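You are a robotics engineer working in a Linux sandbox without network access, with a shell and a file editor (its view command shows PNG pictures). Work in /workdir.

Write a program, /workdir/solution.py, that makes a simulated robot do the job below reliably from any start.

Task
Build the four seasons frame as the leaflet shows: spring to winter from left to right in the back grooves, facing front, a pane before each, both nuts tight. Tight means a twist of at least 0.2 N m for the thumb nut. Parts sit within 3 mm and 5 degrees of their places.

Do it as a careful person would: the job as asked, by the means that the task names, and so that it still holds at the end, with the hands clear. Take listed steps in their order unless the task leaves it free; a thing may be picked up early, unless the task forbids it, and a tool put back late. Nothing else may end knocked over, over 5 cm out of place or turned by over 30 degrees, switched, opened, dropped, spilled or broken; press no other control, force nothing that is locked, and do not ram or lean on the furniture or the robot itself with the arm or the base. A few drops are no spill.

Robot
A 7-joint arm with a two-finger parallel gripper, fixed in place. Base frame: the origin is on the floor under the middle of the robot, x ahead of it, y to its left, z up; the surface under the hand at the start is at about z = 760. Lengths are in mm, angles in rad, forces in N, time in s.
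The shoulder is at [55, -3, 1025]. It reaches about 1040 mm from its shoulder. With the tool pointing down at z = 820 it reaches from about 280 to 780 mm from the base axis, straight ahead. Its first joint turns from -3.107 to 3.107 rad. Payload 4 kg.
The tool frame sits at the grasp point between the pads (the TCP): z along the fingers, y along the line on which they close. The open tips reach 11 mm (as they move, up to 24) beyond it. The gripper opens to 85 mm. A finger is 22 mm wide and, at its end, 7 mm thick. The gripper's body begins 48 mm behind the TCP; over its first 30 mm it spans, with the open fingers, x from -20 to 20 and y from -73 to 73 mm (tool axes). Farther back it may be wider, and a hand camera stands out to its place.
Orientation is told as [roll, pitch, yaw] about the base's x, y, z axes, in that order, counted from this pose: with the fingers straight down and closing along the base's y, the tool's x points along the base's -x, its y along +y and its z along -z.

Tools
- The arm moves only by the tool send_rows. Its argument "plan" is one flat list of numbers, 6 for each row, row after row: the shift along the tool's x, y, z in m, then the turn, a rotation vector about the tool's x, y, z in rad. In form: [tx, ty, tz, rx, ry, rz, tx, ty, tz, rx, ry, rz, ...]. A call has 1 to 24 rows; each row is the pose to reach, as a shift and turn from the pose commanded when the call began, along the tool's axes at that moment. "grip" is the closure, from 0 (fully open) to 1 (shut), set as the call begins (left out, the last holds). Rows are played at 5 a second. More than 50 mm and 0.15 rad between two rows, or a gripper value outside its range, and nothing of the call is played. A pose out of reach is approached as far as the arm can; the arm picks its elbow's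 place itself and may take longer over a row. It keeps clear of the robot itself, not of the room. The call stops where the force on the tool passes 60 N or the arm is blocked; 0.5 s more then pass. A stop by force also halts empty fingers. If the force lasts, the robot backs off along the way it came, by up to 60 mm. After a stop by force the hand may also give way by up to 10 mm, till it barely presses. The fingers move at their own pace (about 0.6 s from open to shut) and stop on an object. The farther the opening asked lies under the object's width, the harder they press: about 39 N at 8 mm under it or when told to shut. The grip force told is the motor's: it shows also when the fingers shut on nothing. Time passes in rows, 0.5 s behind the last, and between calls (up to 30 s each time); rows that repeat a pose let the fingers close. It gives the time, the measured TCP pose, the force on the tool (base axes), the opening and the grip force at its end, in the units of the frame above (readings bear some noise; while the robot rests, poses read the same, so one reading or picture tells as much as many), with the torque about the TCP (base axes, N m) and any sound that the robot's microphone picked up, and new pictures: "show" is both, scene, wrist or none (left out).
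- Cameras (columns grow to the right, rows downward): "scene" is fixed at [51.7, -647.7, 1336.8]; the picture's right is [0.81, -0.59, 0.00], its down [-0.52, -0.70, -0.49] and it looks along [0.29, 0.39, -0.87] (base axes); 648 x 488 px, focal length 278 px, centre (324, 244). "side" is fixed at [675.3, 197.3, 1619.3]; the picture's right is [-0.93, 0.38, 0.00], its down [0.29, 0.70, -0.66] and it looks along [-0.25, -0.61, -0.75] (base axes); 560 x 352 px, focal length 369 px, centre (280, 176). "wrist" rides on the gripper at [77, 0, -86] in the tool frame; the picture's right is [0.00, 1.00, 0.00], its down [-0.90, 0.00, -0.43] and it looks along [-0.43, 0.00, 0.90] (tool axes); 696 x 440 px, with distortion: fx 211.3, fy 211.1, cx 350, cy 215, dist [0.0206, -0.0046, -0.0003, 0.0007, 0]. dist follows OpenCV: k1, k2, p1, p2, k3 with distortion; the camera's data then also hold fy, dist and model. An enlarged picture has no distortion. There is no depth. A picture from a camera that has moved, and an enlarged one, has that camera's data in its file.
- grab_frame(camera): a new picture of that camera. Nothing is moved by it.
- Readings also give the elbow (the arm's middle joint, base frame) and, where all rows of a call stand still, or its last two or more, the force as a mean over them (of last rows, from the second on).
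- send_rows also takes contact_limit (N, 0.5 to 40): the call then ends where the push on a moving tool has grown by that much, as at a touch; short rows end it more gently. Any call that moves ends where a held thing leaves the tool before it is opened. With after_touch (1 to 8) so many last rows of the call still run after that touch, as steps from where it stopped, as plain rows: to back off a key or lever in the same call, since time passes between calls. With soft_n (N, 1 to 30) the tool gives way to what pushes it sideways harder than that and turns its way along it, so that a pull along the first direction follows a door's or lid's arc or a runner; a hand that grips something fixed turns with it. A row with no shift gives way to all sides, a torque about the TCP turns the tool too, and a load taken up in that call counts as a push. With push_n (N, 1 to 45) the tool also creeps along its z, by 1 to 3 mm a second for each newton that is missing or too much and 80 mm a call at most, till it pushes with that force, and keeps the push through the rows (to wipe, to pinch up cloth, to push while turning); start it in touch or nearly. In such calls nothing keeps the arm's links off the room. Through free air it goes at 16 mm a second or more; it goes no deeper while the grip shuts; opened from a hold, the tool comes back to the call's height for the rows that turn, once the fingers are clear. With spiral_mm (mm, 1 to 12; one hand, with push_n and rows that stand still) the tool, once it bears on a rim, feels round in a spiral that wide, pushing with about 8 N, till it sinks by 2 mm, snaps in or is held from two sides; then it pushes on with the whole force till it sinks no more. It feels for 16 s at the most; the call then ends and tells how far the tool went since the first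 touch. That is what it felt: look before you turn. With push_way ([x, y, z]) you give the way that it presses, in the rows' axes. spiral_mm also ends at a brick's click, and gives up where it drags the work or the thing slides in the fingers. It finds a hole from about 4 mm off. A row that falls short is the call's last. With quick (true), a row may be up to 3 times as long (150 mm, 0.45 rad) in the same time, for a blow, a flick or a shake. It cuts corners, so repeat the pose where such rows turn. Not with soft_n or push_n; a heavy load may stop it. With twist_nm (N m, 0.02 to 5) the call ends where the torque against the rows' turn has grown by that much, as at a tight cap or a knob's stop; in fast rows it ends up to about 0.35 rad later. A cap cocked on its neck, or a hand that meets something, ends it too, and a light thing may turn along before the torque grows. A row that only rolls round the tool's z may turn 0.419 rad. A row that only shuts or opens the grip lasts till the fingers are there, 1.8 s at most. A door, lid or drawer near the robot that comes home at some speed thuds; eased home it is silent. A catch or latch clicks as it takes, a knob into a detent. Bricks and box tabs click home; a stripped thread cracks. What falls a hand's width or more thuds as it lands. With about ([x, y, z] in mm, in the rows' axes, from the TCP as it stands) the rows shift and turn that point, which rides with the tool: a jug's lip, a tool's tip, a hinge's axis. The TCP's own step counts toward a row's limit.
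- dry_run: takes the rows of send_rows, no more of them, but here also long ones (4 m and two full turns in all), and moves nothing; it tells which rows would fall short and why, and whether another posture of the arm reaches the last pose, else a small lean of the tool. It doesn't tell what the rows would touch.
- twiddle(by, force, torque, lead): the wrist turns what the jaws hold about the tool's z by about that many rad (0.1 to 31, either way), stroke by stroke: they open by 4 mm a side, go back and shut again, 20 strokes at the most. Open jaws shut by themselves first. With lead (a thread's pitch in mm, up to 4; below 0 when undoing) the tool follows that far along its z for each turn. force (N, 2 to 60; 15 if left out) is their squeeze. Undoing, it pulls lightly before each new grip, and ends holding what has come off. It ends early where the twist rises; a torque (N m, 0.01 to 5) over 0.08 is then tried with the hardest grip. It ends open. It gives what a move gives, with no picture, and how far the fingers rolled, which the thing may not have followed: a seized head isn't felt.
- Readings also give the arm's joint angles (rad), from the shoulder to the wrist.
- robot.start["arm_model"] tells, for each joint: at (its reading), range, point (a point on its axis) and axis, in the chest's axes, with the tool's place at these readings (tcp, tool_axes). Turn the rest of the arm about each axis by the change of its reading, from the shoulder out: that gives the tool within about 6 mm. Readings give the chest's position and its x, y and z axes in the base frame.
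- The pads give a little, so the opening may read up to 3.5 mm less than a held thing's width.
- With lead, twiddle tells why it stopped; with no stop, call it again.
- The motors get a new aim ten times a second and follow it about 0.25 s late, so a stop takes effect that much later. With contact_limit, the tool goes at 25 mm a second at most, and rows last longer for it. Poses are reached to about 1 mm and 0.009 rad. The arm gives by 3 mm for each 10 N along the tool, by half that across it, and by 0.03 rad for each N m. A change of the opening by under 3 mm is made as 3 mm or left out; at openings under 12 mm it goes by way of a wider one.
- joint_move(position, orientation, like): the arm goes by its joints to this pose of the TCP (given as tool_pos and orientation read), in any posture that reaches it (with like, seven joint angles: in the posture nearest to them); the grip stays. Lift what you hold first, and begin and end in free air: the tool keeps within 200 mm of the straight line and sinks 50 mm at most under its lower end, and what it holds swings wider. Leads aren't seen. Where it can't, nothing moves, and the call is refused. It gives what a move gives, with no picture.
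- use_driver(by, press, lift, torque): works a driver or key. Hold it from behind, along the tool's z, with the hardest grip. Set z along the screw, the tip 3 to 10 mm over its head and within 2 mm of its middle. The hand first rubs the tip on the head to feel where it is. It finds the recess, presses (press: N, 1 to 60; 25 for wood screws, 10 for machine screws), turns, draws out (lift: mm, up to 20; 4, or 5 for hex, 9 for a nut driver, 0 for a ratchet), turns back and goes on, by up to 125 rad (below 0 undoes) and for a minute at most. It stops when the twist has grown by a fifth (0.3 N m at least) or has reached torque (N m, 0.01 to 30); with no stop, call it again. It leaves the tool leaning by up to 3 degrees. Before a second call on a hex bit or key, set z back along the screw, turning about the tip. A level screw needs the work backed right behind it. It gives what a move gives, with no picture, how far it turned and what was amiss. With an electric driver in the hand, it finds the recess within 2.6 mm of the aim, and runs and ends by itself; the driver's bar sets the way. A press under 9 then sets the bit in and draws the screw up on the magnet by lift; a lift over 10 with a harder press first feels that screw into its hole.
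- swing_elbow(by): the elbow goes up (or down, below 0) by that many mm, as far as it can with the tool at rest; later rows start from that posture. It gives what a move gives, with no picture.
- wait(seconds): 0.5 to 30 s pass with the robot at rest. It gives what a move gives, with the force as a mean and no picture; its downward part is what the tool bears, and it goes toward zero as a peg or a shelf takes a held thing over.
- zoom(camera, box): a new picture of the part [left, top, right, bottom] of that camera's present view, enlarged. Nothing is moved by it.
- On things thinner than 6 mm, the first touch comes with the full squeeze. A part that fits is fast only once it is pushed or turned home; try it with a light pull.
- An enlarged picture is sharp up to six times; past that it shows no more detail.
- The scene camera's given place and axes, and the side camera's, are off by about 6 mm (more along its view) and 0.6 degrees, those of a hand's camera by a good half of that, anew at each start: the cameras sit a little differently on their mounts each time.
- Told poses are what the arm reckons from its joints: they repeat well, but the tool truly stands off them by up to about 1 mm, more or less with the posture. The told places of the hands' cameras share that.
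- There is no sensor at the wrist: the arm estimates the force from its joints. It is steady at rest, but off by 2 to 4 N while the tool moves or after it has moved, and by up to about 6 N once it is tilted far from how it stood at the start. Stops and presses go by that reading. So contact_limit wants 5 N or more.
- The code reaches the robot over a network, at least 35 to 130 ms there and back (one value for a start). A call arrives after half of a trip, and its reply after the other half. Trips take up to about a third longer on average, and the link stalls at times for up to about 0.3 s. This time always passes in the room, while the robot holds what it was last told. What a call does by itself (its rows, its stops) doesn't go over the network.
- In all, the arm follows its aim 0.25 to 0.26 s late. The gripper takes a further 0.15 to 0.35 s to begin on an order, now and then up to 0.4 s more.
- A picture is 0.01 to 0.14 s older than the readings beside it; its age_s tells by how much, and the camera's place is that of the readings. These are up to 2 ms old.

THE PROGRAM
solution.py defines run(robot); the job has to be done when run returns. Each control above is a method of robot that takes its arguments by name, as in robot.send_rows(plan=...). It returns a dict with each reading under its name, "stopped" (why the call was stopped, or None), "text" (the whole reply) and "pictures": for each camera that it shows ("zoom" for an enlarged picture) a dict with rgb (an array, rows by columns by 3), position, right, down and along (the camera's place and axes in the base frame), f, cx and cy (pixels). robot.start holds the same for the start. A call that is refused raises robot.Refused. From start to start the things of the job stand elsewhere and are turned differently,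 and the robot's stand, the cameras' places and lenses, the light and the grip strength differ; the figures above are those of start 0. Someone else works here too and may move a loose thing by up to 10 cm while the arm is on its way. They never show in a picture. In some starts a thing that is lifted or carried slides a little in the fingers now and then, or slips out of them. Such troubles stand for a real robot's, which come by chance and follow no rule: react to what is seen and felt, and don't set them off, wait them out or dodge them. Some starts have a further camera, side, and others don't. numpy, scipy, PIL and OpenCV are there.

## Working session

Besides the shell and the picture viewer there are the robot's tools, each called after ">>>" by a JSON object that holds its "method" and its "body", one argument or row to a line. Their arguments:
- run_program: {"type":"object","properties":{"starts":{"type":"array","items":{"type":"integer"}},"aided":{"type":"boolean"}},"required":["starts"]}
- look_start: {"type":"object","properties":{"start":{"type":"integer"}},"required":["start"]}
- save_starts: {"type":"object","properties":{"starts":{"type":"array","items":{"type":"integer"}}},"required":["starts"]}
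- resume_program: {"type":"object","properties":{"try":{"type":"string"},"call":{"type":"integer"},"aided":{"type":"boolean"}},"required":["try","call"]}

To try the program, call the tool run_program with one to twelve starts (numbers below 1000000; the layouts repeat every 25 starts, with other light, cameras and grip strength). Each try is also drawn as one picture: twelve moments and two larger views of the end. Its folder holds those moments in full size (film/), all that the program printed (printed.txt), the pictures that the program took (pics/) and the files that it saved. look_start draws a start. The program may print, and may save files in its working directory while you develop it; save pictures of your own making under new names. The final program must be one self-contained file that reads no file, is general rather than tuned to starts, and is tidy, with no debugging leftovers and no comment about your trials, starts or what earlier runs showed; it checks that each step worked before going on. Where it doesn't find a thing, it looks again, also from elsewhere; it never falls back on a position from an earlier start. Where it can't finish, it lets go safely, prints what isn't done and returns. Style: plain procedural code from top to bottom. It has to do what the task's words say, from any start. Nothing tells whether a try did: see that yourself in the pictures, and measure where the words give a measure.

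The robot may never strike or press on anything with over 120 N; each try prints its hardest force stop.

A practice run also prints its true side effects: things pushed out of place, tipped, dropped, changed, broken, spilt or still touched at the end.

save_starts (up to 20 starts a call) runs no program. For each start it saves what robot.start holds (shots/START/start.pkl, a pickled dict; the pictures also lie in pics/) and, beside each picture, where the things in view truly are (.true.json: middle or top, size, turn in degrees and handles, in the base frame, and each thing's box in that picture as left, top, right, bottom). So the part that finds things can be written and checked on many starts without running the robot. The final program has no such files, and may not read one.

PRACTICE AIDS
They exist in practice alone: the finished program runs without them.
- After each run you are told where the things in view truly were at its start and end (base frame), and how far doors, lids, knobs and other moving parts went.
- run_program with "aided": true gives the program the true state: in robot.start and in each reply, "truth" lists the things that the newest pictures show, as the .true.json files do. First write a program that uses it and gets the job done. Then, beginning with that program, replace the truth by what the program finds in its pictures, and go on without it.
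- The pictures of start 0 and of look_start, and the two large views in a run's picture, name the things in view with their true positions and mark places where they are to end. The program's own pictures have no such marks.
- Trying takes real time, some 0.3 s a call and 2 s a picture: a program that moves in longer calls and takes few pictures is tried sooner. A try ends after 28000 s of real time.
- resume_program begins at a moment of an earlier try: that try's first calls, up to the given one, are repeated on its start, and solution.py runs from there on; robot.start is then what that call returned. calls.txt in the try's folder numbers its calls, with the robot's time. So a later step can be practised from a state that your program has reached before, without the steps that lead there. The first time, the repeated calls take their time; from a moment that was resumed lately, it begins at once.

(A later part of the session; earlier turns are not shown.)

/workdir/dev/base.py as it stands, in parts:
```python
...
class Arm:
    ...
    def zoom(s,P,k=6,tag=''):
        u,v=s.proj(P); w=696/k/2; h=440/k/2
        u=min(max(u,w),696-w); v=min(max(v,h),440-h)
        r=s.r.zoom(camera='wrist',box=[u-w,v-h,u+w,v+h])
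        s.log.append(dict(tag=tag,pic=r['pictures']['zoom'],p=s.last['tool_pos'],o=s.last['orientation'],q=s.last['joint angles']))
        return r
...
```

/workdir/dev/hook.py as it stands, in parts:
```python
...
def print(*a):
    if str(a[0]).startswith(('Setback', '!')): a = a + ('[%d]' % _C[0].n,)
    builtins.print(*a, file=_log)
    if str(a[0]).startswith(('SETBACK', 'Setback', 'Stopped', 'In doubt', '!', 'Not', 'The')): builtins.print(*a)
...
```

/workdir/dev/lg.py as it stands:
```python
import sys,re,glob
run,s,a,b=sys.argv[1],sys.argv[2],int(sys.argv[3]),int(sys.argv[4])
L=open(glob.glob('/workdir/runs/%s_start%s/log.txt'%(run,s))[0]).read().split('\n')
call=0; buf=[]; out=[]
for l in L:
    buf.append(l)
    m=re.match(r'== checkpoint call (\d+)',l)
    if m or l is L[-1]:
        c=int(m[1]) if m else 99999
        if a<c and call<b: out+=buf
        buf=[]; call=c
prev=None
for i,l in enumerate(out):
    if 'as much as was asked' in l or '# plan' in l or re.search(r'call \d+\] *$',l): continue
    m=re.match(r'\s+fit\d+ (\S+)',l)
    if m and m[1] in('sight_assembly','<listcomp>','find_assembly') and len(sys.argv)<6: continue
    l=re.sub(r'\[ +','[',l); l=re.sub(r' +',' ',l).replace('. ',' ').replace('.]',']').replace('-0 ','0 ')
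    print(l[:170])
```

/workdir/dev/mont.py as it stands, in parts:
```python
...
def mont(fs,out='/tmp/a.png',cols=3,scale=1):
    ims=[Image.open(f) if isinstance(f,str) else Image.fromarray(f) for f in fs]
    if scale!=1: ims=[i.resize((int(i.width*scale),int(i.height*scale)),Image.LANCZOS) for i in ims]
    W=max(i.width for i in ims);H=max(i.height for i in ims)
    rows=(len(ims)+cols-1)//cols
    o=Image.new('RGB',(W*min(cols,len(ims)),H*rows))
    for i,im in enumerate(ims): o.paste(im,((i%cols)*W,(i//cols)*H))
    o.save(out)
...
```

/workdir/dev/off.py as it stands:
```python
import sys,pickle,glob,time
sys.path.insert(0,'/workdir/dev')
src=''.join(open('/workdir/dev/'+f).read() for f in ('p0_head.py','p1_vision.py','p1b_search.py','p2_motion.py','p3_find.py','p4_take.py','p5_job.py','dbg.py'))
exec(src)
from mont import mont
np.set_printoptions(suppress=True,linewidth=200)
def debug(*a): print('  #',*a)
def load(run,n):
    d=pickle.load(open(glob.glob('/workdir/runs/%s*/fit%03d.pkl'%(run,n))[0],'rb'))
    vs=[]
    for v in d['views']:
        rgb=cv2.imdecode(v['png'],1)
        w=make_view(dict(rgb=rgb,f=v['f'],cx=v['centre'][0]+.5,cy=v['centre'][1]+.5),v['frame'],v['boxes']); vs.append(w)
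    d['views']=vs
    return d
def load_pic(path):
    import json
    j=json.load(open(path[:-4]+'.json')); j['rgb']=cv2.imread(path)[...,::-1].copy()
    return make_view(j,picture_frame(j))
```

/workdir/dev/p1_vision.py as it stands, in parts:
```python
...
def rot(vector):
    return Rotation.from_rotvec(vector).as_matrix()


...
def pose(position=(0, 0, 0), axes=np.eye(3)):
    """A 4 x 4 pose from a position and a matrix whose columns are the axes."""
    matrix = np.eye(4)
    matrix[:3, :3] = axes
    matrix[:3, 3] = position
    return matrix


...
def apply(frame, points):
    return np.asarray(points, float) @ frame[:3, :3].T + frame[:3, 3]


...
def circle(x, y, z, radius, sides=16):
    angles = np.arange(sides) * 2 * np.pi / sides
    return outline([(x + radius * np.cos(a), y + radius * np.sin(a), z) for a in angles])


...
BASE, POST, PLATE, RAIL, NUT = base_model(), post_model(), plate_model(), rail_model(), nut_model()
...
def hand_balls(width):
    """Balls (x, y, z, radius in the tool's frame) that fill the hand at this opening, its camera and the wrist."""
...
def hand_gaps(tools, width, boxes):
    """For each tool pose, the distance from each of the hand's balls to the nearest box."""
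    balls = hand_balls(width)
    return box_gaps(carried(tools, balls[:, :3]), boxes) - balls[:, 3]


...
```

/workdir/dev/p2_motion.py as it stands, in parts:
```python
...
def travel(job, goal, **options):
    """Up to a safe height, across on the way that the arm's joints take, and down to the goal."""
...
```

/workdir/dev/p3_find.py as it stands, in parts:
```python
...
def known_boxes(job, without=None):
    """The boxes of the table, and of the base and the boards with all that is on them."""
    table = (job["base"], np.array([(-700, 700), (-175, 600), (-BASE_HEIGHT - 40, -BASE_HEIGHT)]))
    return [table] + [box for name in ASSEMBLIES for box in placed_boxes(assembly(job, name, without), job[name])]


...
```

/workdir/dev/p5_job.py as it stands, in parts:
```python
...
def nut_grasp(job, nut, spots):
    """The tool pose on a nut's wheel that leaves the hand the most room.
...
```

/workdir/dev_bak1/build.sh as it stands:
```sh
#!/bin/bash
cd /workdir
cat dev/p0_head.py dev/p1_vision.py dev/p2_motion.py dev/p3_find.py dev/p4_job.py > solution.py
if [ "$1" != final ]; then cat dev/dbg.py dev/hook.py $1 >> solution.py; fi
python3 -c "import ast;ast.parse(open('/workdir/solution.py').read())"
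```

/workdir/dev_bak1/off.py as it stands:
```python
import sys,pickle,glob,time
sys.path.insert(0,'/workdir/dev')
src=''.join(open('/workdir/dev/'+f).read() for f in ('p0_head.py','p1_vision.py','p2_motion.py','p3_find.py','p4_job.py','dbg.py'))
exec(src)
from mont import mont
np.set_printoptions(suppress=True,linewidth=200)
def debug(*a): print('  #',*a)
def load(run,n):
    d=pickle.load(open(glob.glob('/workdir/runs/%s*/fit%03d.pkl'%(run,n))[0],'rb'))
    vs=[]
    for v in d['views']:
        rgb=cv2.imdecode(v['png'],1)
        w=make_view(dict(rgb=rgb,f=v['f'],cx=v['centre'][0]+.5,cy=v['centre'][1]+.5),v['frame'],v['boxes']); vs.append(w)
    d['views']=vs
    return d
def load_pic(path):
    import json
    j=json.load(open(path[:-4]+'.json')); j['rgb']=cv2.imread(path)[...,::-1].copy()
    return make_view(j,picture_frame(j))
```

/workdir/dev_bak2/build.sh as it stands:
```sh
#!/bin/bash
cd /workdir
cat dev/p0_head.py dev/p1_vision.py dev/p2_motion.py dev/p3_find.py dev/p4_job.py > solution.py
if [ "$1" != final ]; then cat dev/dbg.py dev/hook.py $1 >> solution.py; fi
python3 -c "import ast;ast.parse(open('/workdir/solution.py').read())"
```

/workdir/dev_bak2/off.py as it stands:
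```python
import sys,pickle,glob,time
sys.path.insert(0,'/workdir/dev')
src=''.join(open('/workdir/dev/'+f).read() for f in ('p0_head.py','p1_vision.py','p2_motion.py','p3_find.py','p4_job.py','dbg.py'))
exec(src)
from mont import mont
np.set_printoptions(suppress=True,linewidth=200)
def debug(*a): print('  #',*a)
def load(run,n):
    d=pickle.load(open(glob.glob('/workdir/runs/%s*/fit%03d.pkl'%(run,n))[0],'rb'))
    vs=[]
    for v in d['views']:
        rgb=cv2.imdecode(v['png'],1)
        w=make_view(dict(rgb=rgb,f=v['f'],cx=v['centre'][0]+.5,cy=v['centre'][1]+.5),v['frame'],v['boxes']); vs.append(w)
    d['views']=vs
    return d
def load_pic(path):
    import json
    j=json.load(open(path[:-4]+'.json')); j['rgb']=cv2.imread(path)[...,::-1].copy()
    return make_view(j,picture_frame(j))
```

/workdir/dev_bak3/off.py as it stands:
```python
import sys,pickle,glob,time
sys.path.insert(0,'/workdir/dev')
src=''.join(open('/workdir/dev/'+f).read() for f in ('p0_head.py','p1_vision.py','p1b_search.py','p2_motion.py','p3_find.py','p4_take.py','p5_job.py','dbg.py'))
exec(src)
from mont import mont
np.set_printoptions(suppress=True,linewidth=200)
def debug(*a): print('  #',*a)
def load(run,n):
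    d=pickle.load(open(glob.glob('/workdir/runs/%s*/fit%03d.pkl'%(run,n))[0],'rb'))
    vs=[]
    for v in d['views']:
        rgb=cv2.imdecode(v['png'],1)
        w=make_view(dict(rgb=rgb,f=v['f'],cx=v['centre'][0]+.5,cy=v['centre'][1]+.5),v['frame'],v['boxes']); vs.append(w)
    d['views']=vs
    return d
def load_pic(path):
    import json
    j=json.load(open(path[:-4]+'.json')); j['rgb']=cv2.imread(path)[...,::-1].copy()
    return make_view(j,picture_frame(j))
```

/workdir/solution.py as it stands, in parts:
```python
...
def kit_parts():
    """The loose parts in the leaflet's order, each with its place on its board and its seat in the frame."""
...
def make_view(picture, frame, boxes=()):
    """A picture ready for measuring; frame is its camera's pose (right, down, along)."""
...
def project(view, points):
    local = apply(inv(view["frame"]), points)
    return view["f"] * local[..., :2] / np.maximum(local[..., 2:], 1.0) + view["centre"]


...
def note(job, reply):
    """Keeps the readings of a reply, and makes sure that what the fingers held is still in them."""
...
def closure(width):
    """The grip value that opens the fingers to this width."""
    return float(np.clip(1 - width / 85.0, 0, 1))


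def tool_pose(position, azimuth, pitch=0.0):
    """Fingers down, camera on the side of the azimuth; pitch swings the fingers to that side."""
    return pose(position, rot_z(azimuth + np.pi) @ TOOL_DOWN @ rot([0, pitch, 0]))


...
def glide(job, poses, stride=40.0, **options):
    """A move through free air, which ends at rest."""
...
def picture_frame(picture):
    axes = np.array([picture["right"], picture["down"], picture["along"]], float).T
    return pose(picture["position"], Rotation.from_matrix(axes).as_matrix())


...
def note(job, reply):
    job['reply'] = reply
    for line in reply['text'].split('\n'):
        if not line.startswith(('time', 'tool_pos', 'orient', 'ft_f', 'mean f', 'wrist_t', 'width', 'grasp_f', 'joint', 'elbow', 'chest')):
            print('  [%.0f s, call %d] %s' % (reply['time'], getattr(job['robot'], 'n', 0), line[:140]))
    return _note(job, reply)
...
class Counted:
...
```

```bash
cd /workdir && cat > dev/nl.sh <<'E'
#!/bin/bash
# nut lines: RUN START
grep -E '# flat|# nut |^! holds|Setback|# short|stopped|Stopped' runs/$1_start$2/log.txt | sed -E "s/np\.float64//g; s/array//g; s/'thumb nut', //; s/ +/ /g" | cut -c1-150
E
chmod +x dev/nl.sh; for s in 0 12; do echo == $s; dev/nl.sh 023 $s | grep -v '# flat' | tail -32; done
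```

```text
== 0
 [50 s, call 29] stopped in row 14: the force on the tool changed by as much as was asked; the commanded pose now lies on the row's line, as far along
 [84 s, call 52] stopped in row 14: the force on the tool changed by as much as was asked; the commanded pose now lies on the row's line, as far along
 [118 s, call 76] stopped in row 13: the force on the tool changed by as much as was asked; the commanded pose now lies on the row's line, as far alon
 # nut lean 49 [ 234.7 -512.6 771. ] (([-0.6, -0.2, -0.5]), -8.0, 49)
 # nut lean 0 [ 278.2 -668.4 775. ] (([-0.2, -0.6, -1. ]), -87.0, 0)
! holds a nut, tilt 0 t 219.4 [135]
 # nut lean 0 [ 363.5 -561.6 766.8] (([-0.5, -0.4, -0.8]), -93.0, 0)
 # nut lean 0 [ 278.7 -669.2 774.4] (([-0.7, 0.2, -0.4]), -152.0, 0)
! holds a nut, tilt 1 t 271.9 [168]
 # nut lean 0 [ 331.5 -616. 774.8] (([-0.5, -0. , -0.8]), -133.0, 0)
! holds a nut, tilt 1 t 300.4 [184]
 # nut lean 0 [ 293.9 -596.2 775. ] (([ 0.1, 0.2, -1. ]), -127.0, 0)
! holds a nut, tilt 0 t 322.3 [200]
 # nut lean 0 [ 203.3 -580.1 774.2] (([-0.3, 0.1, -0.2]), 97.0, 0)
! holds a nut, tilt 0 t 343.6 [216]
 # nut lean 0 [ 398.8 -586.6 766.4] (([-0.8, -0.4, -0.4]), 114.0, 0)
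Setback: the fingers did not get round a thumb nut [230]
 # nut lean 0 [ 433.6 -564.8 766.6] (([-0.6, -0.2, -0.6]), 133.0, 0)
 [382 s, call 243] stopped in row 5: the force on the tool changed by as much as was asked; the commanded pose now lies on the row's line, as far alon
Setback: the fingers did not get round a thumb nut [243]
 # nut lean 0 [ 433.7 -564.8 766.3] (([-0.7, -0.2, -0.3]), 133.0, 0)
! holds a nut, tilt 1 t 404.0 [259]
 # nut lean 90 [ 439.1 -555.5 772.7] (([ 0.2, -0.8, 0.1]), 60.0, 90)
 # nut lean 0 [ 244.1 -643.5 774. ] (([-0.1, -0.5, -0. ]), 87.0, 0)
! holds a nut, tilt 0 t 470.2 [295]
 # nut lean 0 [ 443.9 -679.1 761.8] (([-0.9, 0.1, 4.2]), 177.0, 180)
 # nut lean 0 [ 279.2 -669.1 771.4] (([-0.2, 0.1, 2.6]), -178.0, 180)
! holds a nut, tilt 180 t 524.3 [328]
== 12
 [50 s, call 29] stopped in row 13: the force on the tool changed by as much as was asked; the commanded pose now lies on the row's line, as far along
 [85 s, call 53] stopped in row 13: the force on the tool changed by as much as was asked; the commanded pose now lies on the row's line, as far along
 [119 s, call 76] stopped in row 12: the force on the tool changed by as much as was asked; the commanded pose now lies on the row's line, as far alon
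 # nut lean 0 [ 211.2 -606. 773.9] (([-1.2, 0. , 0.1]), 28.0, 0)
! holds a nut, tilt 0 t 179.9 [118]
 # nut lean 0 [ 505.2 -705.3 765.5] (([-1.2, 0.3, 0.5]), 33.0, 0)
 # nut lean 0 [ 204.7 -648.5 773.4] (([-0.7, 0.5, 0.6]), 13.0, 0)
! holds a nut, tilt 0 t 228.6 [151]
 [231 s, call 152] stopped in row 8: the held thing left the tool; the commanded pose is now the measured one
Setback: a nut slipped out of the fingers [152]
 # nut lean 0 [ 250.9 -623.3 789.2] (([-0.9, 0.3, 0.8]), -25.0, 0)
! holds a nut, tilt 0 t 255.1 [168]
 # nut lean 0 [ 304.1 -631.9 773.8] (([-1.1, 0.9, 0.2]), -55.0, 0)
! holds a nut, tilt 0 t 275.2 [184]
 # nut lean 0 [ 426.4 -649.1 762.2] None
 # nut lean 0 [ 231. -680.3 769.6] (([-1. , 0.3, 4.4]), -129.0, 180)
! holds a nut, tilt 179 t 338.0 [217]
 # nut lean 0 [ 397.1 -644.8 761.6] None
 # nut lean 0 [ 230.9 -680.4 769.8] None
! holds a nut, tilt 179 t 400.2 [250]
 # nut lean 0 [ 250.9 -529.5 765.5] (([-0.9, 0.5, 0.5]), 140.0, 0)
 # nut lean 0 [ 293.8 -455.2 765.1] (([-0.8, 0.2, 0.9]), 141.0, 0)
 [451 s, call 278] stopped in row 3: the held thing left the tool; the commanded pose is now the measured one
Setback: a nut slipped out of the fingers [278]
 # nut lean 0 [ 295.1 -454.7 765.2] (([-1.1, 0.7, 0.8]), 135.0, 0)
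! holds a nut, tilt 0 t 480.6 [297]
 # nut lean 0 [ 283.9 -602.1 773.9] (([-0.9, 0.1, 0.1]), 136.0, 0)
! holds a nut, tilt 0 t 502.2 [313]
 # nut lean 0 [ 296.1 -577.9 765.4] (([-1.1, 0.9, 0.6]), 127.0, 0)
 # nut lean 0 [ 231. -678.9 774. ] (([-1. , -0.1, 0. ]), -86.0, 0)
! holds a nut, tilt 0 t 557.5 [347]
```

```bash
cd /workdir && for s in 2 3 13 103 108 6 104 107; do echo == $s; dev/nl.sh 023 $s | grep -v '# flat' | grep -v 'as much as was' | grep -B1 -E 'Setback|Stopped' | grep -v '^--' | head -16; done
```

```text
== 2
 [210 s, call 145] stopped in row 1: the held thing left the tool; the commanded pose is now the measured one
Setback: the fingers did not get round a thumb nut [145]
 # nut lean 0 [ 367.6 -444.5 766.8] (([-0.6, -0.5, -0.8]), -21.0, 0)
Setback: the fingers did not get round a thumb nut [174]
 # nut lean 0 [ 367.5 -444.6 766.6] (([-0.5, -0.4, -0.6]), -21.0, 0)
Setback: the fingers did not get round a thumb nut [187]
 # nut lean 0 [ 367.7 -444.5 766.4] (([-0.7, -0.5, -0.4]), -21.0, 0)
Setback: the fingers did not get round a thumb nut [200]
 # nut lean 0 [ 367.7 -444.5 766.3] (([-0.7, -0.5, -0.3]), -21.0, 0)
Setback: the fingers did not get round a thumb nut [213]
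 # nut lean 0 [ 367.6 -444.6 766.2] (([-0.6, -0.4, -0.2]), -21.0, 0)
Setback: the fingers did not get round a thumb nut [226]
 # nut lean 0 [ 367.7 -444.5 766.7] (([-0.7, -0.5, -0.7]), -21.0, 0)
Setback: the fingers did not get round a thumb nut [239]
 # nut lean 0 [ 367.5 -444.6 766. ] (([-0.5, -0.4, 0. ]), -21.0, 0)
Setback: the fingers did not get round a thumb nut [252]
== 3
 [338 s, call 217] stopped in row 20: the force on the tool passed its limit at 73 N (the readings are from after the stop); the commanded pose is now
Setback: the arm was stopped on its way [217]
 # nut lean 90 [ 352.7 -468.2 771.5] (([-0.3, -0.3, -1.1]), -41.0, 90)
Setback: the fingers did not get round a thumb nut [230]
== 13
 # nut lean 0 [ 313.2 -600.9 761.7] None
Setback: the fingers did not get round a thumb nut [130]
 # nut lean 0 [ 313.1 -600.7 761.2] None
Setback: the fingers did not get round a thumb nut [143]
 # nut lean 0 [ 313.2 -600.8 761.9] None
Setback: the fingers did not get round a thumb nut [156]
 # nut lean 0 [ 313.1 -600.9 761.9] None
Setback: the fingers did not get round a thumb nut [170]
 # short [-2.35 -1.38 5.76 -0. -0. 0. ] [-1.372, 0.579, -0.01, 1.295, -0.031, 0.974, 0.119]
Setback: the arm did not reach its pose [175]
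 # nut lean 0 [ 314.3 -602.1 761.8] (([-0.3, 0.2, 4.2]), -25.0, 180)
Setback: the fingers did not get round a thumb nut [188]
 # nut lean 0 [ 314.2 -602.2 761.5] (([-0.2, 0.2, 4.5]), -25.0, 180)
Setback: the fingers did not get round a thumb nut [201]
 # nut lean 0 [ 314.3 -602.1 761.4] (([-0.3, 0.1, 4.6]), -25.0, 180)
Setback: the fingers did not get round a thumb nut [214]
== 103
 # nut lean 0 [ 362.8 -451.9 761.6] (([-0.8, -0.1, 4.4]), -105.0, 180)
Setback: the fingers did not get round a thumb nut [237]
 # nut lean 0 [ 362.6 -451.7 760.2] (([-0.6, -0.3, 5.8]), -105.0, 180)
Setback: the fingers did not get round a thumb nut [252]
 # nut lean 0 [ 362.7 -451.6 760.8] (([-0.7, -0.4, 5.2]), -105.0, 180)
Setback: the fingers did not get round a thumb nut [266]
 # nut lean 0 [ 362.8 -451.8 761.1] (([-0.8, -0.2, 4.9]), -105.0, 180)
Setback: the fingers did not get round a thumb nut [280]
 # nut lean 0 [ 362.9 -451.8 761.4] (([-0.9, -0.2, 4.6]), -105.0, 180)
Setback: the fingers did not get round a thumb nut [295]
== 108
 # nut lean 49 [ 244.5 -570.6 779.4] (([-0.8, 1.4, 4.4]), -31.0, 131)
Setback: the fingers did not get round a thumb nut [330]
== 6
 # nut lean 0 [ 326.4 -521.5 766.4] (([ 0.6, -0.5, 1.6]), 97.0, 16)
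Setback: a thumb nut could not be gripped [227]
 # nut lean 0 [ 326.4 -521.5 766.1] (([ 0.6, -0.5, 1.9]), 97.0, 16)
Setback: a thumb nut could not be gripped [284]
== 104
 # nut lean 0 [ 219.8 -571.3 768. ] (([ 0.2, 0.3, -0. ]), -31.0, 16)
Setback: a thumb nut could not be gripped [259]
 # nut lean 0 [ 220.1 -570.8 767.5] (([-0.1, -0.2, 0.5]), -31.0, 16)
Setback: a thumb nut could not be gripped [316]
== 107
 [358 s, call 224] stopped in row 20: the force on the tool passed its limit at 80 N (the readings are from after the stop); the commanded pose is now
Setback: the arm was stopped on its way [224]
 [386 s, call 235] stopped in row 20: the force on the tool passed its limit at 92 N (the readings are from after the stop); the commanded pose is now
Setback: the arm was stopped on its way [235]
 [413 s, call 246] stopped in row 20: the force on the tool passed its limit at 94 N (the readings are from after the stop); the commanded pose is now
Setback: the arm was stopped on its way [246]
 [442 s, call 257] stopped in row 20: the force on the tool passed its limit at 76 N (the readings are from after the stop); the commanded pose is now
Setback: the arm was stopped on its way [257]
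 [469 s, call 268] stopped in row 20: the force on the tool passed its limit at 83 N (the readings are from after the stop); the commanded pose is now
Setback: the arm was stopped on its way [268]
 [497 s, call 279] stopped in row 19: the force on the tool passed its limit at 60 N (the readings are from after the stop); the commanded pose is now
Setback: the arm was stopped on its way [279]
 # nut lean 90 [ 285.6 -390.4 771.4] (([-0.5, -0.4, 0.6]), -45.0, 90)
Setback: the fingers did not get round a thumb nut [292]
```

```bash
cd /workdir && cat dev/mont.py; for s in 2 107 6 104 13 103 3 108; do echo == $s; grep -E 'calib' runs/023_start$s/log.txt | tail -1 | cut -c1-160;  grep -E 'match_nut|Setback' runs/023_start$s/log.txt | grep -B1 Setback | grep match_nut | cut -c1-100 | sed -n '1p;$p'; done
```

```text
import sys,glob
from PIL import Image
def mont(fs,out='/tmp/a.png',cols=3,scale=1):
    ims=[Image.open(f) if isinstance(f,str) else Image.fromarray(f) for f in fs]
    if scale!=1: ims=[i.resize((int(i.width*scale),int(i.height*scale)),Image.LANCZOS) for i in ims]
    W=max(i.width for i in ims);H=max(i.height for i in ims)
    rows=(len(ims)+cols-1)//cols
    o=Image.new('RGB',(W*min(cols,len(ims)),H*rows))
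    for i,im in enumerate(ims): o.paste(im,((i%cols)*W,(i//cols)*H))
    o.save(out)
if __name__=='__main__':
    run=glob.glob('/workdir/runs/%s_*'%sys.argv[1])[0]
    idx=[]
    for a in sys.argv[2].split(','):
        if '-' in a: l,h=a.split('-'); idx+=list(range(int(l),int(h)+1))
        else: idx.append(int(a))
    fs=[f for i in idx for f in sorted(glob.glob(run+'/pics/%03d_*.png'%i))]
    mont(fs,sys.argv[3] if len(sys.argv)>3 else '/tmp/a.png',int(sys.argv[4]) if len(sys.argv)>4 else 3,float(sys.argv[5]) if len(sys.argv)>5 else 1)
== 2
  # calib [-1.927  -2.1509 -1.4141 -0.0005 -0.0078 -0.0011] [ 470.28527759 -292.7244914   780.        ] -135.04418726730094
  fit065 match_nut 0.5s True q=0.62 n=97 [ 235.3 -405.6  780.7] yaw 0.0 lean 0.1 d [-0.   0.5  3.3  
  fit201 match_nut 6.5s True q=0.53 n=96 [ 367.5 -444.6  772.5] yaw 0.0 lean 0.1 d [0.6 0.2 4.9 0.1 
== 107
  # calib [ 4.2929 -3.4846  0.9514 -0.0008 -0.0023  0.0046] [ 434.56659798 -328.88339952  780.        ] -135.0137291792479
  fit456 match_nut 4.7s True q=0.61 n=133 [ 290.5 -385.9  771.6] yaw -44.8 lean 89.9 d [  4.8   5.1 
  fit1092 match_nut 4.1s True q=0.60 n=133 [ 290.2 -385.8  771.4] yaw -44.8 lean 89.9 d [  4.7   5.4
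== 6
  # calib [ 5.2342 -3.4555  1.9302 -0.0088  0.0009 -0.0037] [ 434.34636356 -399.77162345  780.        ] -135.05814333937116
  fit862 match_nut 4.5s True q=0.41 n=97 [ 326.5 -521.5  772.9] yaw -0.0 lean 0.1 d [ 2.2  0.9 -4.8 
  fit1504 match_nut 6.2s True q=0.37 n=97 [ 326.4 -521.5  772.6] yaw -0.0 lean 0.1 d [ 2.2  1.3 -5.3
== 104
  # calib [-0.7918 -3.859  -4.5526 -0.0023 -0.0017  0.0066] [ 364.1309784  -470.86941597  780.        ] -135.05283341298357
  fit884 match_nut 5.5s True q=0.34 n=97 [ 219.8 -571.2  774.5] yaw -0.0 lean 0.0 d [ 0.2  0.3  5.1 
  fit1526 match_nut 5.0s True q=0.36 n=97 [ 220.1 -570.8  774. ] yaw -0.0 lean 0.1 d [ 0.4  1.   4.5
== 13
  # calib [ 2.2652 -2.5224  3.016  -0.0024  0.0031 -0.0048] [ 434.70037858 -470.5169959   780.        ] -135.0175345122114
  fit102 match_nut 6.4s True q=0.49 n=98 [ 313.2 -600.9  768.2] yaw -0.0 lean 0.0 d [ 1.   0.6 -1.1 
  fit633 match_nut 6.5s True q=0.53 n=98 [ 314.3 -602.3  768.9] yaw -0.0 lean 0.1 d [ 1.3  0.9  3.3 
== 103
  # calib [ 5.3231 -4.7723 -2.8923 -0.0032  0.0001  0.0027] [ 505.71675819 -399.07314134  780.        ] -134.95543258495027
  fit433 match_nut 6.4s True q=0.51 n=96 [ 362.8 -451.9  768.1] yaw -0.0 lean 0.1 d [ 1.2  1.4 -0.3 
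  fit669 match_nut 4.8s True q=0.52 n=96 [ 362.9 -451.8  767.9] yaw -0.0 lean 0.1 d [ 1.1  1.7 -0.7 
== 3
  # calib [ 0.2536 -3.2067 -3.7371  0.0036  0.0022 -0.007 ] [ 505.4239596  -398.67147099  780.        ] -135.05277558065927
  fit312 match_nut 6.1s True q=0.60 n=134 [ 357.  -463.3  771.2] yaw -40.6 lean 90.0 d [  4.    5.1 
  fit418 match_nut 6.8s True q=0.60 n=134 [ 356.9 -463.3  771.5] yaw -40.5 lean 89.9 d [  4.    5.3 
== 108
  # calib [ 4.1002  0.4003  1.2551 -0.0038  0.0092 -0.0062] [ 365.29855816 -400.55066142  780.        ] -135.00241036904217
  fit714 match_nut 4.4s True q=0.53 n=100 [ 248.  -567.2  783.7] yaw -11.9 lean 48.5 d [  3.3   3.7 
  fit714 match_nut 4.4s True q=0.53 n=100 [ 248.  -567.2  783.7] yaw -11.9 lean 48.5 d [  3.3   3.7 
```

```bash
cd /workdir && python3 -c "
import sys; sys.path.insert(0,'dev')
from mont import mont
fs=['runs/023_start%s/fit%s_0.jpg'%p for p in (('2','201'),('107','456'),('6','862'),('104','884'),('13','102'),('103','433'),('3','312'),('108','714'),('0','065'))]
import os
fs=[f for f in fs if os.path.exists(f)]
mont(fs,'/tmp/a.png',3,0.6)
"
```

```text
(no output)
```

View /tmp/a.png

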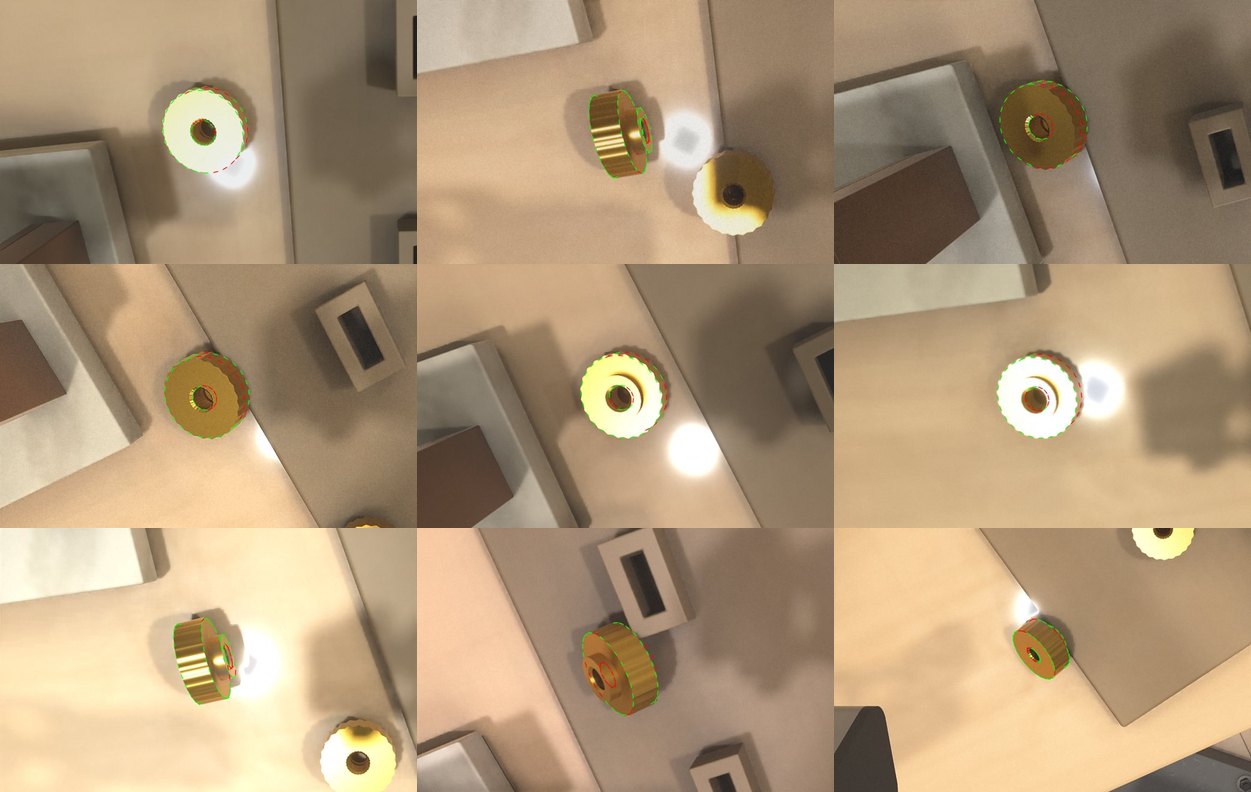

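```bash
cd /workdir && python3 dev/lg.py 023 2 175 187 | tail -12; python3 dev/lg.py 023 2 100 146 | tail -8;  python3 dev/lg.py 023 0 217 243 | tail -22; sed -n '183,188p' runs/023_start2/calls.txt | cut -c1-400
```

```text
 # flat [(0.79, 774.1), (0.59, 764.8)]
 fit093 match_nut 0.3s True q=0.69 n=49 [367 -444.6 774.1] yaw 0.0 lean 0.0 d [0.3 -0.1 1.1 0 0 0 ]
 fit094 matches q=0.56 n=96 [367.5 -444.6 773.1] yaw 0.0 lean 0.1 d [0.6 0 -1 0 0 0 ]
 fit095 matches q=0.57 n=96 [367.5 -444.6 773.1] yaw 0.0 lean 0.1 d [0 0 0 0 0 0]
 fit096 matches q=0.40 n=120 [367.5 -444.6 764 ] yaw 0.0 lean 179.9 d [0.6 0 -2.9 0 -0.1 0 ]
 fit097 matches q=0.40 n=120 [367.5 -444.6 764 ] yaw 0.0 lean 179.9 d [0 0 0 0 0 0]
 # flat [(0.67, 773.1), (0.5, 764.0)]
 fit098 match_nut 0.4s True q=0.56 n=96 [367.5 -444.6 773.1] yaw 0.0 lean 0.1 d [0.6 0 5.5 0 0.1 0 ]
 # nut lean 0 [367.5 -444.6 766.6] ('thumb nut', array([-0.5, -0.4, -0.6]), -21.0, 0)
 fit099 take_nut q=0.62 n=85 [367.3 -445.1 773.2] yaw -0.0 lean 0.1 d [-0.3 -0.5 0.1 0 -0.1 0 ]
Setback: the fingers did not get round a thumb nut [187]
== checkpoint call 190 t 271.8 bbbssssssssbss
 fit064 matches q=0.45 n=121 [235.3 -405.6 771.6] yaw 0.0 lean 179.9 d [0 0 0 0 0 0]
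 # flat [(0.72, 780.7), (0.55, 771.6)]
 fit065 match_nut 0.5s True q=0.62 n=97 [235.3 -405.6 780.7] yaw 0.0 lean 0.1 d [0 0.5 3.3 0.1 0 0 ]
 # nut lean 0 [235.3 -405.6 774.2] ('thumb nut', array([-0.3, -0.4, -0.2]), -17.0, 0)
 fit066 take_nut q=0.67 n=85 [235.2 -405.9 781.1] yaw 0.0 lean 0.2 d [0 -0.3 0.4 0.1 0 0 ]
 [210 s, call 145] stopped in row 1: the held thing left the tool; the commanded pose is now the measured one
Setback: the fingers did not get round a thumb nut [145]
== checkpoint call 148 t 213.1 bbbssssssssbss
 fit264 match_nut 0.5s True q=0.58 n=97 [398.8 -586.6 772.9] yaw -0.0 lean 0.1 d [0.8 0 5.3 0.1 0 0 ]
 # nut lean 0 [398.8 -586.6 766.4] ('thumb nut', array([-0.8, -0.4, -0.4]), 114.0, 0)
 fit265 take_nut q=0.64 n=85 [399.1 -586.8 773.2] yaw 0.0 lean 0.1 d [0.3 -0.2 0.3 -0.1 0.1 0 ]
Setback: the fingers did not get round a thumb nut [230]
== checkpoint call 233 t 367.5 bbbssssssssbss
 # spots [([430.0, -566.0], 0.78), ([436.0, -677.0], 0.67), ([466.0, -484.0], 0.35), ([244.0, -520.0], 0.23), ([75.0, -692.0], 0.2), ([393.0, -518.0], 0.15)]
 fit266 matches q=0.69 n=49 [432.4 -565.2 774.5] yaw -0.0 lean 0.1 d [2.2 1 -5 0 0.1 0 ]
 fit267 matches q=0.70 n=49 [432.7 -565.2 774.2] yaw -0.0 lean 0.1 d [0.2 0 -0.3 0 0 0 ]
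 fit268 matches q=0.54 n=61 [432.7 -565.2 765.1] yaw -0.0 lean 179.9 d [2.5 -1 1.4 0 -0.1 0 ]
 fit269 matches q=0.54 n=61 [432.8 -565.2 764.9] yaw -0.0 lean 179.9 d [0.1 0 0.2 0 0 0 ]
 # flat [(0.8, 774.2), (0.64, 764.9)]
 fit270 match_nut 0.3s True q=0.71 n=49 [432.7 -565.2 774.2] yaw -0.0 lean 0.1 d [2.4 1 1.2 0 0.1 0 ]
 fit271 matches q=0.64 n=97 [433.6 -564.8 773.1] yaw 0.0 lean 0.0 d [0.9 0.4 -1.1 0 0 0 ]
 fit272 matches q=0.64 n=97 [433.6 -564.8 773.1] yaw 0.0 lean 0.1 d [0 0 0 0 0 -0]
 fit273 matches q=0.45 n=121 [433.6 -564.8 764 ] yaw 0.0 lean 179.9 d [0.9 -0.4 -2.8 0 -0.1 0 ]
 fit274 matches q=0.45 n=121 [433.6 -564.8 764 ] yaw 0.0 lean 179.9 d [0 0 0 0 0 -0]
 # flat [(0.74, 773.1), (0.55, 764.0)]
 fit275 match_nut 0.5s True q=0.64 n=97 [433.6 -564.8 773.1] yaw 0.0 lean 0.1 d [0.9 0.4 5.4 0 0 0 ]
 # nut lean 0 [433.6 -564.8 766.6] ('thumb nut', array([-0.6, -0.2, -0.6]), 133.0, 0)
 fit276 take_nut q=0.65 n=85 [433.9 -565 773.4] yaw 0.0 lean 0.1 d [0.3 -0.1 0.2 -0.1 0 0 ]
Setback: the fingers did not get round a thumb nut [243]
== checkpoint call 246 t 386.6 bbbssssssssbss
183 260.5 s send_rows
184 260.6 s zoom
185 265.9 s send_rows
186 265.9 s zoom
187 268.0 s send_rows
188 269.2 s send_rows
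```

```bash
cd /workdir && grep -n -B3 -A1 'Setback: the fingers did not get round a thumb nut \[187\]' runs/023_start2/log.txt | cut -c1-220; grep -n -B3 'Setback: the fingers did not get round a thumb nut \[2[34]' runs/023_start0/log.txt | cut -c1-200; ls runs/023_start2/film | head -20; cat > /tmp/q.py <<'E'
exec(open('/workdir/dev/off.py').read())
def job_at(run,call):
    job=pickle.load(open(glob.glob('/workdir/runs/%s/state_%d.pkl'%(run,call))[0],'rb'))
    for p in job['parts']:
        p['model']={'post':POST,'picture':PLATE,'pane':PLATE,'rail':RAIL,'nut':NUT}[p['name']]
    return job
job=job_at('023_start2',190)
nut=pose((367.5,-444.6,773.1))
g=nut_grasp(job,nut,[])
b=inv(job['base'])
print(b@g, apply(b,nut[:3,3]), (b@job['post board'])[:3,3])
gaps=hand_gaps([g],37.5,known_boxes(job))[0]; k=np.argsort(gaps)[:6]; print(gaps[k], hand_balls(37.5)[k])
E
python3 /tmp/q.py
```

```text
180-  # nut lean 0 [ 367.5 -444.6  766.6] ('thumb nut', array([-0.5, -0.4, -0.6]), -21.0, 0)
181-  fit099 take_nut q=0.62 n=85 [ 367.3 -445.1  773.2] yaw -0.0 lean 0.1 d [-0.3 -0.5  0.1  0.  -0.1 -0. ]
182-  [268 s, call 187] stopped in row 5: the force on the tool changed by as much as was asked; the commanded pose now lies on the row's line, as far along as the 
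183:Setback: the fingers did not get round a thumb nut [187]
184-== checkpoint call 190 t 271.8 bbbssssssssbss
353-  fit264 match_nut 0.5s True q=0.58 n=97 [ 398.8 -586.6  772.9] yaw -0.0 lean 0.1 d [ 0.8  0.   5.3  0.1 -0.  -0. ]
354-  # nut lean 0 [ 398.8 -586.6  766.4] ('thumb nut', array([-0.8, -0.4, -0.4]), 114.0, 0)
355-  fit265 take_nut q=0.64 n=85 [ 399.1 -586.8  773.2] yaw 0.0 lean 0.1 d [ 0.3 -0.2  0.3 -0.1  0.1 -0. ]
356:Setback: the fingers did not get round a thumb nut [230]
--
371-  # nut lean 0 [ 433.6 -564.8  766.6] ('thumb nut', array([-0.6, -0.2, -0.6]), 133.0, 0)
372-  fit276 take_nut q=0.65 n=85 [ 433.9 -565.   773.4] yaw 0.0 lean 0.1 d [ 0.3 -0.1  0.2 -0.1 -0.   0. ]
373-  [382 s, call 243] stopped in row 5: the force on the tool changed by as much as was asked; the commanded pose now lies on the row's line, as far along as the 
374:Setback: the fingers did not get round a thumb nut [243]
00_0s.png
01_24s.png
02_45s.png
03_68s.png
04_93s.png
05_115s.png
06_148s.png
07_174s.png
08_224s.png
09_280s.png
10_334s.png
11_404s.png
[[  0.96778711   0.25176995   0.         180.11138423]
 [  0.25176995  -0.96778711   0.          34.57330863]
 [  0.           0.          -1.           8.9       ]
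 [  0.           0.           0.           1.        ]] [180.11138423  34.57330863  -6.9       ] [303.84729089  11.49601357 -12.        ]
[3.37881168 6.35       6.35       6.35       6.35       6.35      ] [[   0.      0.   -100.     43.  ]
 [ -11.     18.75   22.55    0.  ]
 [   0.     18.75   22.55    0.  ]
 [ -11.     25.75   22.55    0.  ]
 [  11.     18.75   22.55    0.  ]
 [  11.     25.75   22.55    0.  ]]
```

```bash
cd /workdir && cat >> dev/off.py <<'E'
def job_at(run,call):
    job=pickle.load(open(glob.glob('/workdir/runs/%s/state_%d.pkl'%(run,call))[0],'rb'))
    for p in job['parts']:
        p['model']={'post':POST,'picture':PLATE,'pane':PLATE,'rail':RAIL,'nut':NUT}[p['name']]
    return job
def trace(*a): pass
E
cat > /tmp/q.py <<'E'
exec(open('/workdir/dev/off.py').read())
for run,call,nut in (('023_start0',233,pose((433.6,-564.8,773.1))),('023_start2',190,pose((367.5,-444.6,773.1))),('023_start13',133,pose((313.2,-600.9,768.2))),('023_start103',240,pose((362.8,-451.9,768.1)))):
    job=job_at(run,call)
    g=nut_grasp(job,nut,[])
    b=inv(job['base'])
    print(run,(b@g)[:3].round(2).T.tolist(), (b@job['post board'])[:3,3].round())
    gaps=hand_gaps([g],37.5,known_boxes(job))[0]; k=np.argsort(gaps)[:3]; print(gaps[k].round(1), hand_balls(37.5)[k].round().tolist())
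    print(' rail corners in tool', apply(inv(g)@job['base'],[(140,y,z) for y in (-14,14) for z in (88,98)]).round().tolist())
E
python3 /tmp/q.py; ls runs/023_start2/pics | tail -3; ls runs/023_start2/*.png runs/023_start2/film
```

```text
023_start0 [[0.13, 0.99, 0.0], [0.99, -0.13, 0.0], [0.0, 0.0, -1.0], [118.15, 65.89, 8.9]] [311.   1. -12.]
[6.4 6.4 6.4] [[-11.0, 19.0, 23.0, 0.0], [-11.0, 26.0, 23.0, 0.0], [0.0, 19.0, 23.0, 0.0]]
 rail corners in tool [[-76.0, 32.0, -79.0], [-76.0, 32.0, -89.0], [-49.0, 28.0, -79.0], [-49.0, 28.0, -89.0]]
023_start2 [[0.97, 0.25, 0.0], [0.25, -0.97, 0.0], [0.0, 0.0, -1.0], [180.11, 34.57, 8.9]] [304.  11. -12.]
[3.4 6.4 6.4] [[0.0, 0.0, -100.0, 43.0], [-11.0, 19.0, 23.0, 0.0], [0.0, 19.0, 23.0, 0.0]]
 rail corners in tool [[-51.0, 37.0, -79.0], [-51.0, 37.0, -89.0], [-44.0, 10.0, -79.0], [-44.0, 10.0, -89.0]]
023_start13 [[0.97, 0.22, -0.07], [0.22, -0.98, 0.0], [-0.07, -0.02, -1.0], [179.86, 6.41, 3.94]] [297.  29. -12.]
[0.7 0.7 0.7] [[11.0, 26.0, 23.0, 0.0], [11.0, 19.0, 23.0, 0.0], [11.0, -26.0, 23.0, 0.0]]
 rail corners in tool [[-49.0, 11.0, -81.0], [-50.0, 11.0, -91.0], [-43.0, -16.0, -81.0], [-44.0, -16.0, -91.0]]
023_start103 [[0.69, -0.72, 0.0], [-0.72, -0.69, 0.0], [0.0, 0.0, -1.0], [138.26, -64.0, 3.9]] [298.   9. -12.]
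[1.4 1.4 1.4] [[-11.0, 19.0, 23.0, 0.0], [-11.0, 26.0, 23.0, 0.0], [0.0, 19.0, 23.0, 0.0]]
 rail corners in tool [[-35.0, -36.0, -84.0], [-35.0, -36.0, -94.0], [-55.0, -55.0, -84.0], [-55.0, -55.0, -94.0]]
303_zoom.png
307_wrist.json
307_wrist.png
runs/023_start2/film.png

runs/023_start2/film:
00_0s.png
01_24s.png
02_45s.png
03_68s.png
04_93s.png
05_115s.png
06_148s.png
07_174s.png
08_224s.png
09_280s.png
10_334s.png
11_404s.png
```

View /workdir/runs/023_start2/film/09_280s.png

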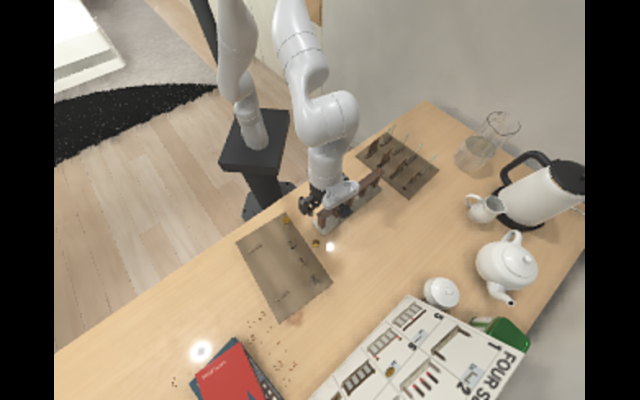

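```bash
cd /workdir && cp solution.py /tmp/solution_keep.py && cat > dev/x_hand.py <<'E'


def experiment_hand(robot):
    start = robot.start
    job = {"robot": robot, "parts": kit_parts(), "held": None, "correction": np.eye(4), "lens": start["pictures"]["wrist"],
           "shoulder": np.add(start["arm_model"]["point"][1], start["chest position"])}
    note(job, start); job["aim"] = job["tool"]
    pic = start['pictures']['scene']
    eye = np.array(pic['position']); out = []
    spot = np.array([380., -400, 1150])
    d = spot + (0, 0, 100) - eye; az = np.arctan2(d[1], d[0])
    for k, (a, p) in enumerate(((az - np.pi / 2, 0), (az - np.pi, 0), (az, 0))):
        glide(job, [tool_pose(spot - (0, 0, 100), a, p)], grip=closure(37.5))
        v = make_view(pic, picture_frame(pic))
        uv = project(v, apply(job['tool'], (0, 0, -90)))
        r = robot.zoom(camera='scene', box=[uv[0] - 100, uv[1] - 75, uv[0] + 100, uv[1] + 75])['pictures']['zoom']
        out.append((r, job['tool']))
    pickle.dump(out, open('hand.pkl', 'wb'))
def run(robot):
    c = Counted(robot); experiment_hand(c)
E
dev/build.sh dev/x_hand.py; cat dev/build.sh
```

```text
#!/bin/bash
cd /workdir
cat dev/p0_head.py dev/p1_vision.py dev/p1b_search.py dev/p2_motion.py dev/p3_find.py dev/p4_take.py dev/p5_job.py > solution.py
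if [ "$1" != final ]; then cat dev/dbg.py dev/hook.py $1 >> solution.py; fi
python3 -c "import ast;ast.parse(open('/workdir/solution.py').read())"
```

>>> {"method": "run_program", "body": {
  "starts": [0],
  "aided": true
}}

```text
start 0: the program crashed; ended at 5 s after 2 calls; force stops 0; side effects: none; picture: runs/024_start0/film.png
truly, at the start (base frame, mm): frame post middle [259.0, -594.0, 821.0], turned -126.0 degrees; frame post middle [315.0, -634.0, 821.0], turned -126.0 degrees; frame post middle [370.0, -674.0, 821.0], turned -126.0 degrees; spring picture middle [655.0, -279.0, 811.0], turned -137.0 degrees; clear pane middle [636.0, -117.0, 811.0], turned -137.0 degrees; summer picture middle [565.0, -182.0, 811.0], turned -137.0 degrees; clear pane middle [680.0, -165.0, 811.0], turned -137.0 degrees; autumn picture middle [699.0, -327.0, 811.0], turned -137.0 degrees; clear pane middle [725.0, -214.0, 811.0], turned -137.0 degrees; winter picture middle [610.0, -230.0, 811.0], turned -137.0 degrees; clear pane middle [770.0, -262.0, 811.0], turned -137.0 degrees; top rail middle [219.0, -701.0, 781.0], turned -36.0 degrees; thumb nut middle [234.0, -513.0, 771.0], turned -8.0 degrees; thumb nut middle [203.0, -580.0, 774.0], turned 97.0 degrees; frame post board middle [252.0, -656.0, 772.0], turned -126.0 degrees; frame base middle [470.0, -435.0, 824.0], turned -135.0 degrees
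truly, at the end (base frame, mm): frame post middle [259.0, -594.0, 821.0], turned -126.0 degrees; frame post middle [315.0, -634.0, 821.0], turned -126.0 degrees; frame post middle [370.0, -674.0, 821.0], turned -126.0 degrees; spring picture middle [655.0, -279.0, 811.0], turned -137.0 degrees; clear pane middle [636.0, -117.0, 811.0], turned -137.0 degrees; summer picture middle [565.0, -182.0, 811.0], turned -137.0 degrees; clear pane middle [680.0, -165.0, 811.0], turned -137.0 degrees; autumn picture middle [699.0, -327.0, 811.0], turned -137.0 degrees; clear pane middle [725.0, -214.0, 811.0], turned -137.0 degrees; winter picture middle [610.0, -230.0, 811.0], turned -137.0 degrees; clear pane middle [770.0, -262.0, 811.0], turned -137.0 degrees; top rail middle [219.0, -701.0, 781.0], turned -36.0 degrees; thumb nut middle [234.0, -513.0, 771.0], turned -8.0 degrees; thumb nut middle [203.0, -580.0, 774.0], turned 97.0 degrees; frame base middle [470.0, -435.0, 824.0], turned -135.0 degrees; frame post board middle [252.0, -656.0, 772.0], turned -126.0 degrees
Traceback (most recent call last):
  File "solution.py", line 2018, in run
    c = Counted(robot); experiment_hand(c)
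                        ~~~~~~~~~~~~~~~^^^
  File "solution.py", line 2014, in experiment_hand
    r = robot.zoom(camera='scene', box=[uv[0] - 100, uv[1] - 75, uv[0] + 100, uv[1] + 75])['pictures']['zoom']
        ~~~~~~~~~~^^^^^^^^^^^^^^^^^^^^^^^^^^^^^^^^^^^^^^^^^^^^^^^^^^^^^^^^^^^^^^^^^^^^^^^^
  File "solution.py", line 1959, in g
    self.last = f(**k)
                ~^^^^^
Refused: -21.25285045763428 is not a number from 0 to 488
```

```bash
cd /workdir && python3 - <<'E'
s=open('dev/x_hand.py').read()
s=s.replace("['scene']","['side']").replace("camera='scene'","camera='side'").replace("uv[0] - 100, uv[1] - 75, uv[0] + 100, uv[1] + 75","uv[0] - 64, uv[1] - 55, uv[0] + 64, uv[1] + 55").replace("[380., -400, 1150]","[480., -300, 1250]").replace("((az - np.pi / 2, 0), (az - np.pi, 0), (az, 0))","((az + np.pi / 2, 0), (az + np.pi, 0.6), (az, -0.6))")
s=s.replace("glide(job, [tool_pose(spot - (0, 0, 100), a, p)]","travel(job, tool_pose(spot - (0, 0, 100), a, p) @ pose(axes=rot((0.6 * (k == 0), 0, 0)))")
open('dev/x_hand.py','w').write(s)
E
dev/build.sh dev/x_hand.py
```

```text
(no output)
```

>>> {"method": "run_program", "body": {
  "starts": [0]
}}

```text
start 0: the program ran to its end; ended at 19 s after 8 calls; force stops 0; side effects: none; picture: runs/025_start0/film.png
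truly, at the start (base frame, mm): frame post middle [259.0, -594.0, 821.0], turned -126.0 degrees; frame post middle [315.0, -634.0, 821.0], turned -126.0 degrees; frame post middle [370.0, -674.0, 821.0], turned -126.0 degrees; spring picture middle [655.0, -279.0, 811.0], turned -137.0 degrees; clear pane middle [636.0, -117.0, 811.0], turned -137.0 degrees; summer picture middle [565.0, -182.0, 811.0], turned -137.0 degrees; clear pane middle [680.0, -165.0, 811.0], turned -137.0 degrees; autumn picture middle [699.0, -327.0, 811.0], turned -137.0 degrees; clear pane middle [725.0, -214.0, 811.0], turned -137.0 degrees; winter picture middle [610.0, -230.0, 811.0], turned -137.0 degrees; clear pane middle [770.0, -262.0, 811.0], turned -137.0 degrees; top rail middle [219.0, -701.0, 781.0], turned -36.0 degrees; thumb nut middle [234.0, -513.0, 771.0], turned -8.0 degrees; thumb nut middle [203.0, -580.0, 774.0], turned 97.0 degrees; frame post board middle [252.0, -656.0, 772.0], turned -126.0 degrees; frame base middle [470.0, -435.0, 824.0], turned -135.0 degrees
truly, at the end (base frame, mm): frame post middle [259.0, -594.0, 821.0], turned -126.0 degrees; frame post middle [315.0, -634.0, 821.0], turned -126.0 degrees; frame post middle [370.0, -674.0, 821.0], turned -126.0 degrees; spring picture middle [655.0, -279.0, 811.0], turned -137.0 degrees; clear pane middle [636.0, -117.0, 811.0], turned -137.0 degrees; summer picture middle [565.0, -182.0, 811.0], turned -137.0 degrees; clear pane middle [680.0, -165.0, 811.0], turned -137.0 degrees; autumn picture middle [699.0, -327.0, 811.0], turned -137.0 degrees; clear pane middle [725.0, -214.0, 811.0], turned -137.0 degrees; winter picture middle [610.0, -230.0, 811.0], turned -137.0 degrees; clear pane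 middle [770.0, -262.0, 811.0], turned -137.0 degrees; top rail middle [219.0, -701.0, 781.0], turned -36.0 degrees; thumb nut middle [234.0, -513.0, 771.0], turned -8.0 degrees; thumb nut middle [203.0, -580.0, 774.0], turned 97.0 degrees; frame base middle [470.0, -435.0, 824.0], turned -135.0 degrees; picture board middle [668.0, -223.0, 772.0], turned -137.0 degrees
```

```bash
cd /workdir && cat > /tmp/q.py <<'E'
exec(open('/workdir/dev/off.py').read())
out=pickle.load(open('/workdir/runs/025_start0/hand.pkl','rb'))
ims=[]
for r,tool in out:
    v=make_view(r,picture_frame(r)); im=np.array(r['rgb']).copy(); im=cv2.resize(im,None,fx=1.5,fy=1.5,interpolation=cv2.INTER_CUBIC); raw=im.copy()
    for b in hand_balls(37.5):
        p=apply(tool,b[:3]); uv=project(v,p)*1.5; d=apply(inv(v['frame']),p)[2]
        cv2.circle(im,tuple(uv.round().astype(int)),max(1,int(1.5*b[3]*v['f']/d)),(255,0,0),1)
    ims.append(im); ims.append(raw); print(im.shape,1.5*v['f']/d)
mont(ims[::2]+ims[1::2],'/tmp/a.png',3,0.8)
E
python3 /tmp/q.py
```

```text
(528, 840, 3) 2.8525597411580055
(528, 840, 3) 2.853431513351674
(528, 840, 3) 2.8508721599672913
```

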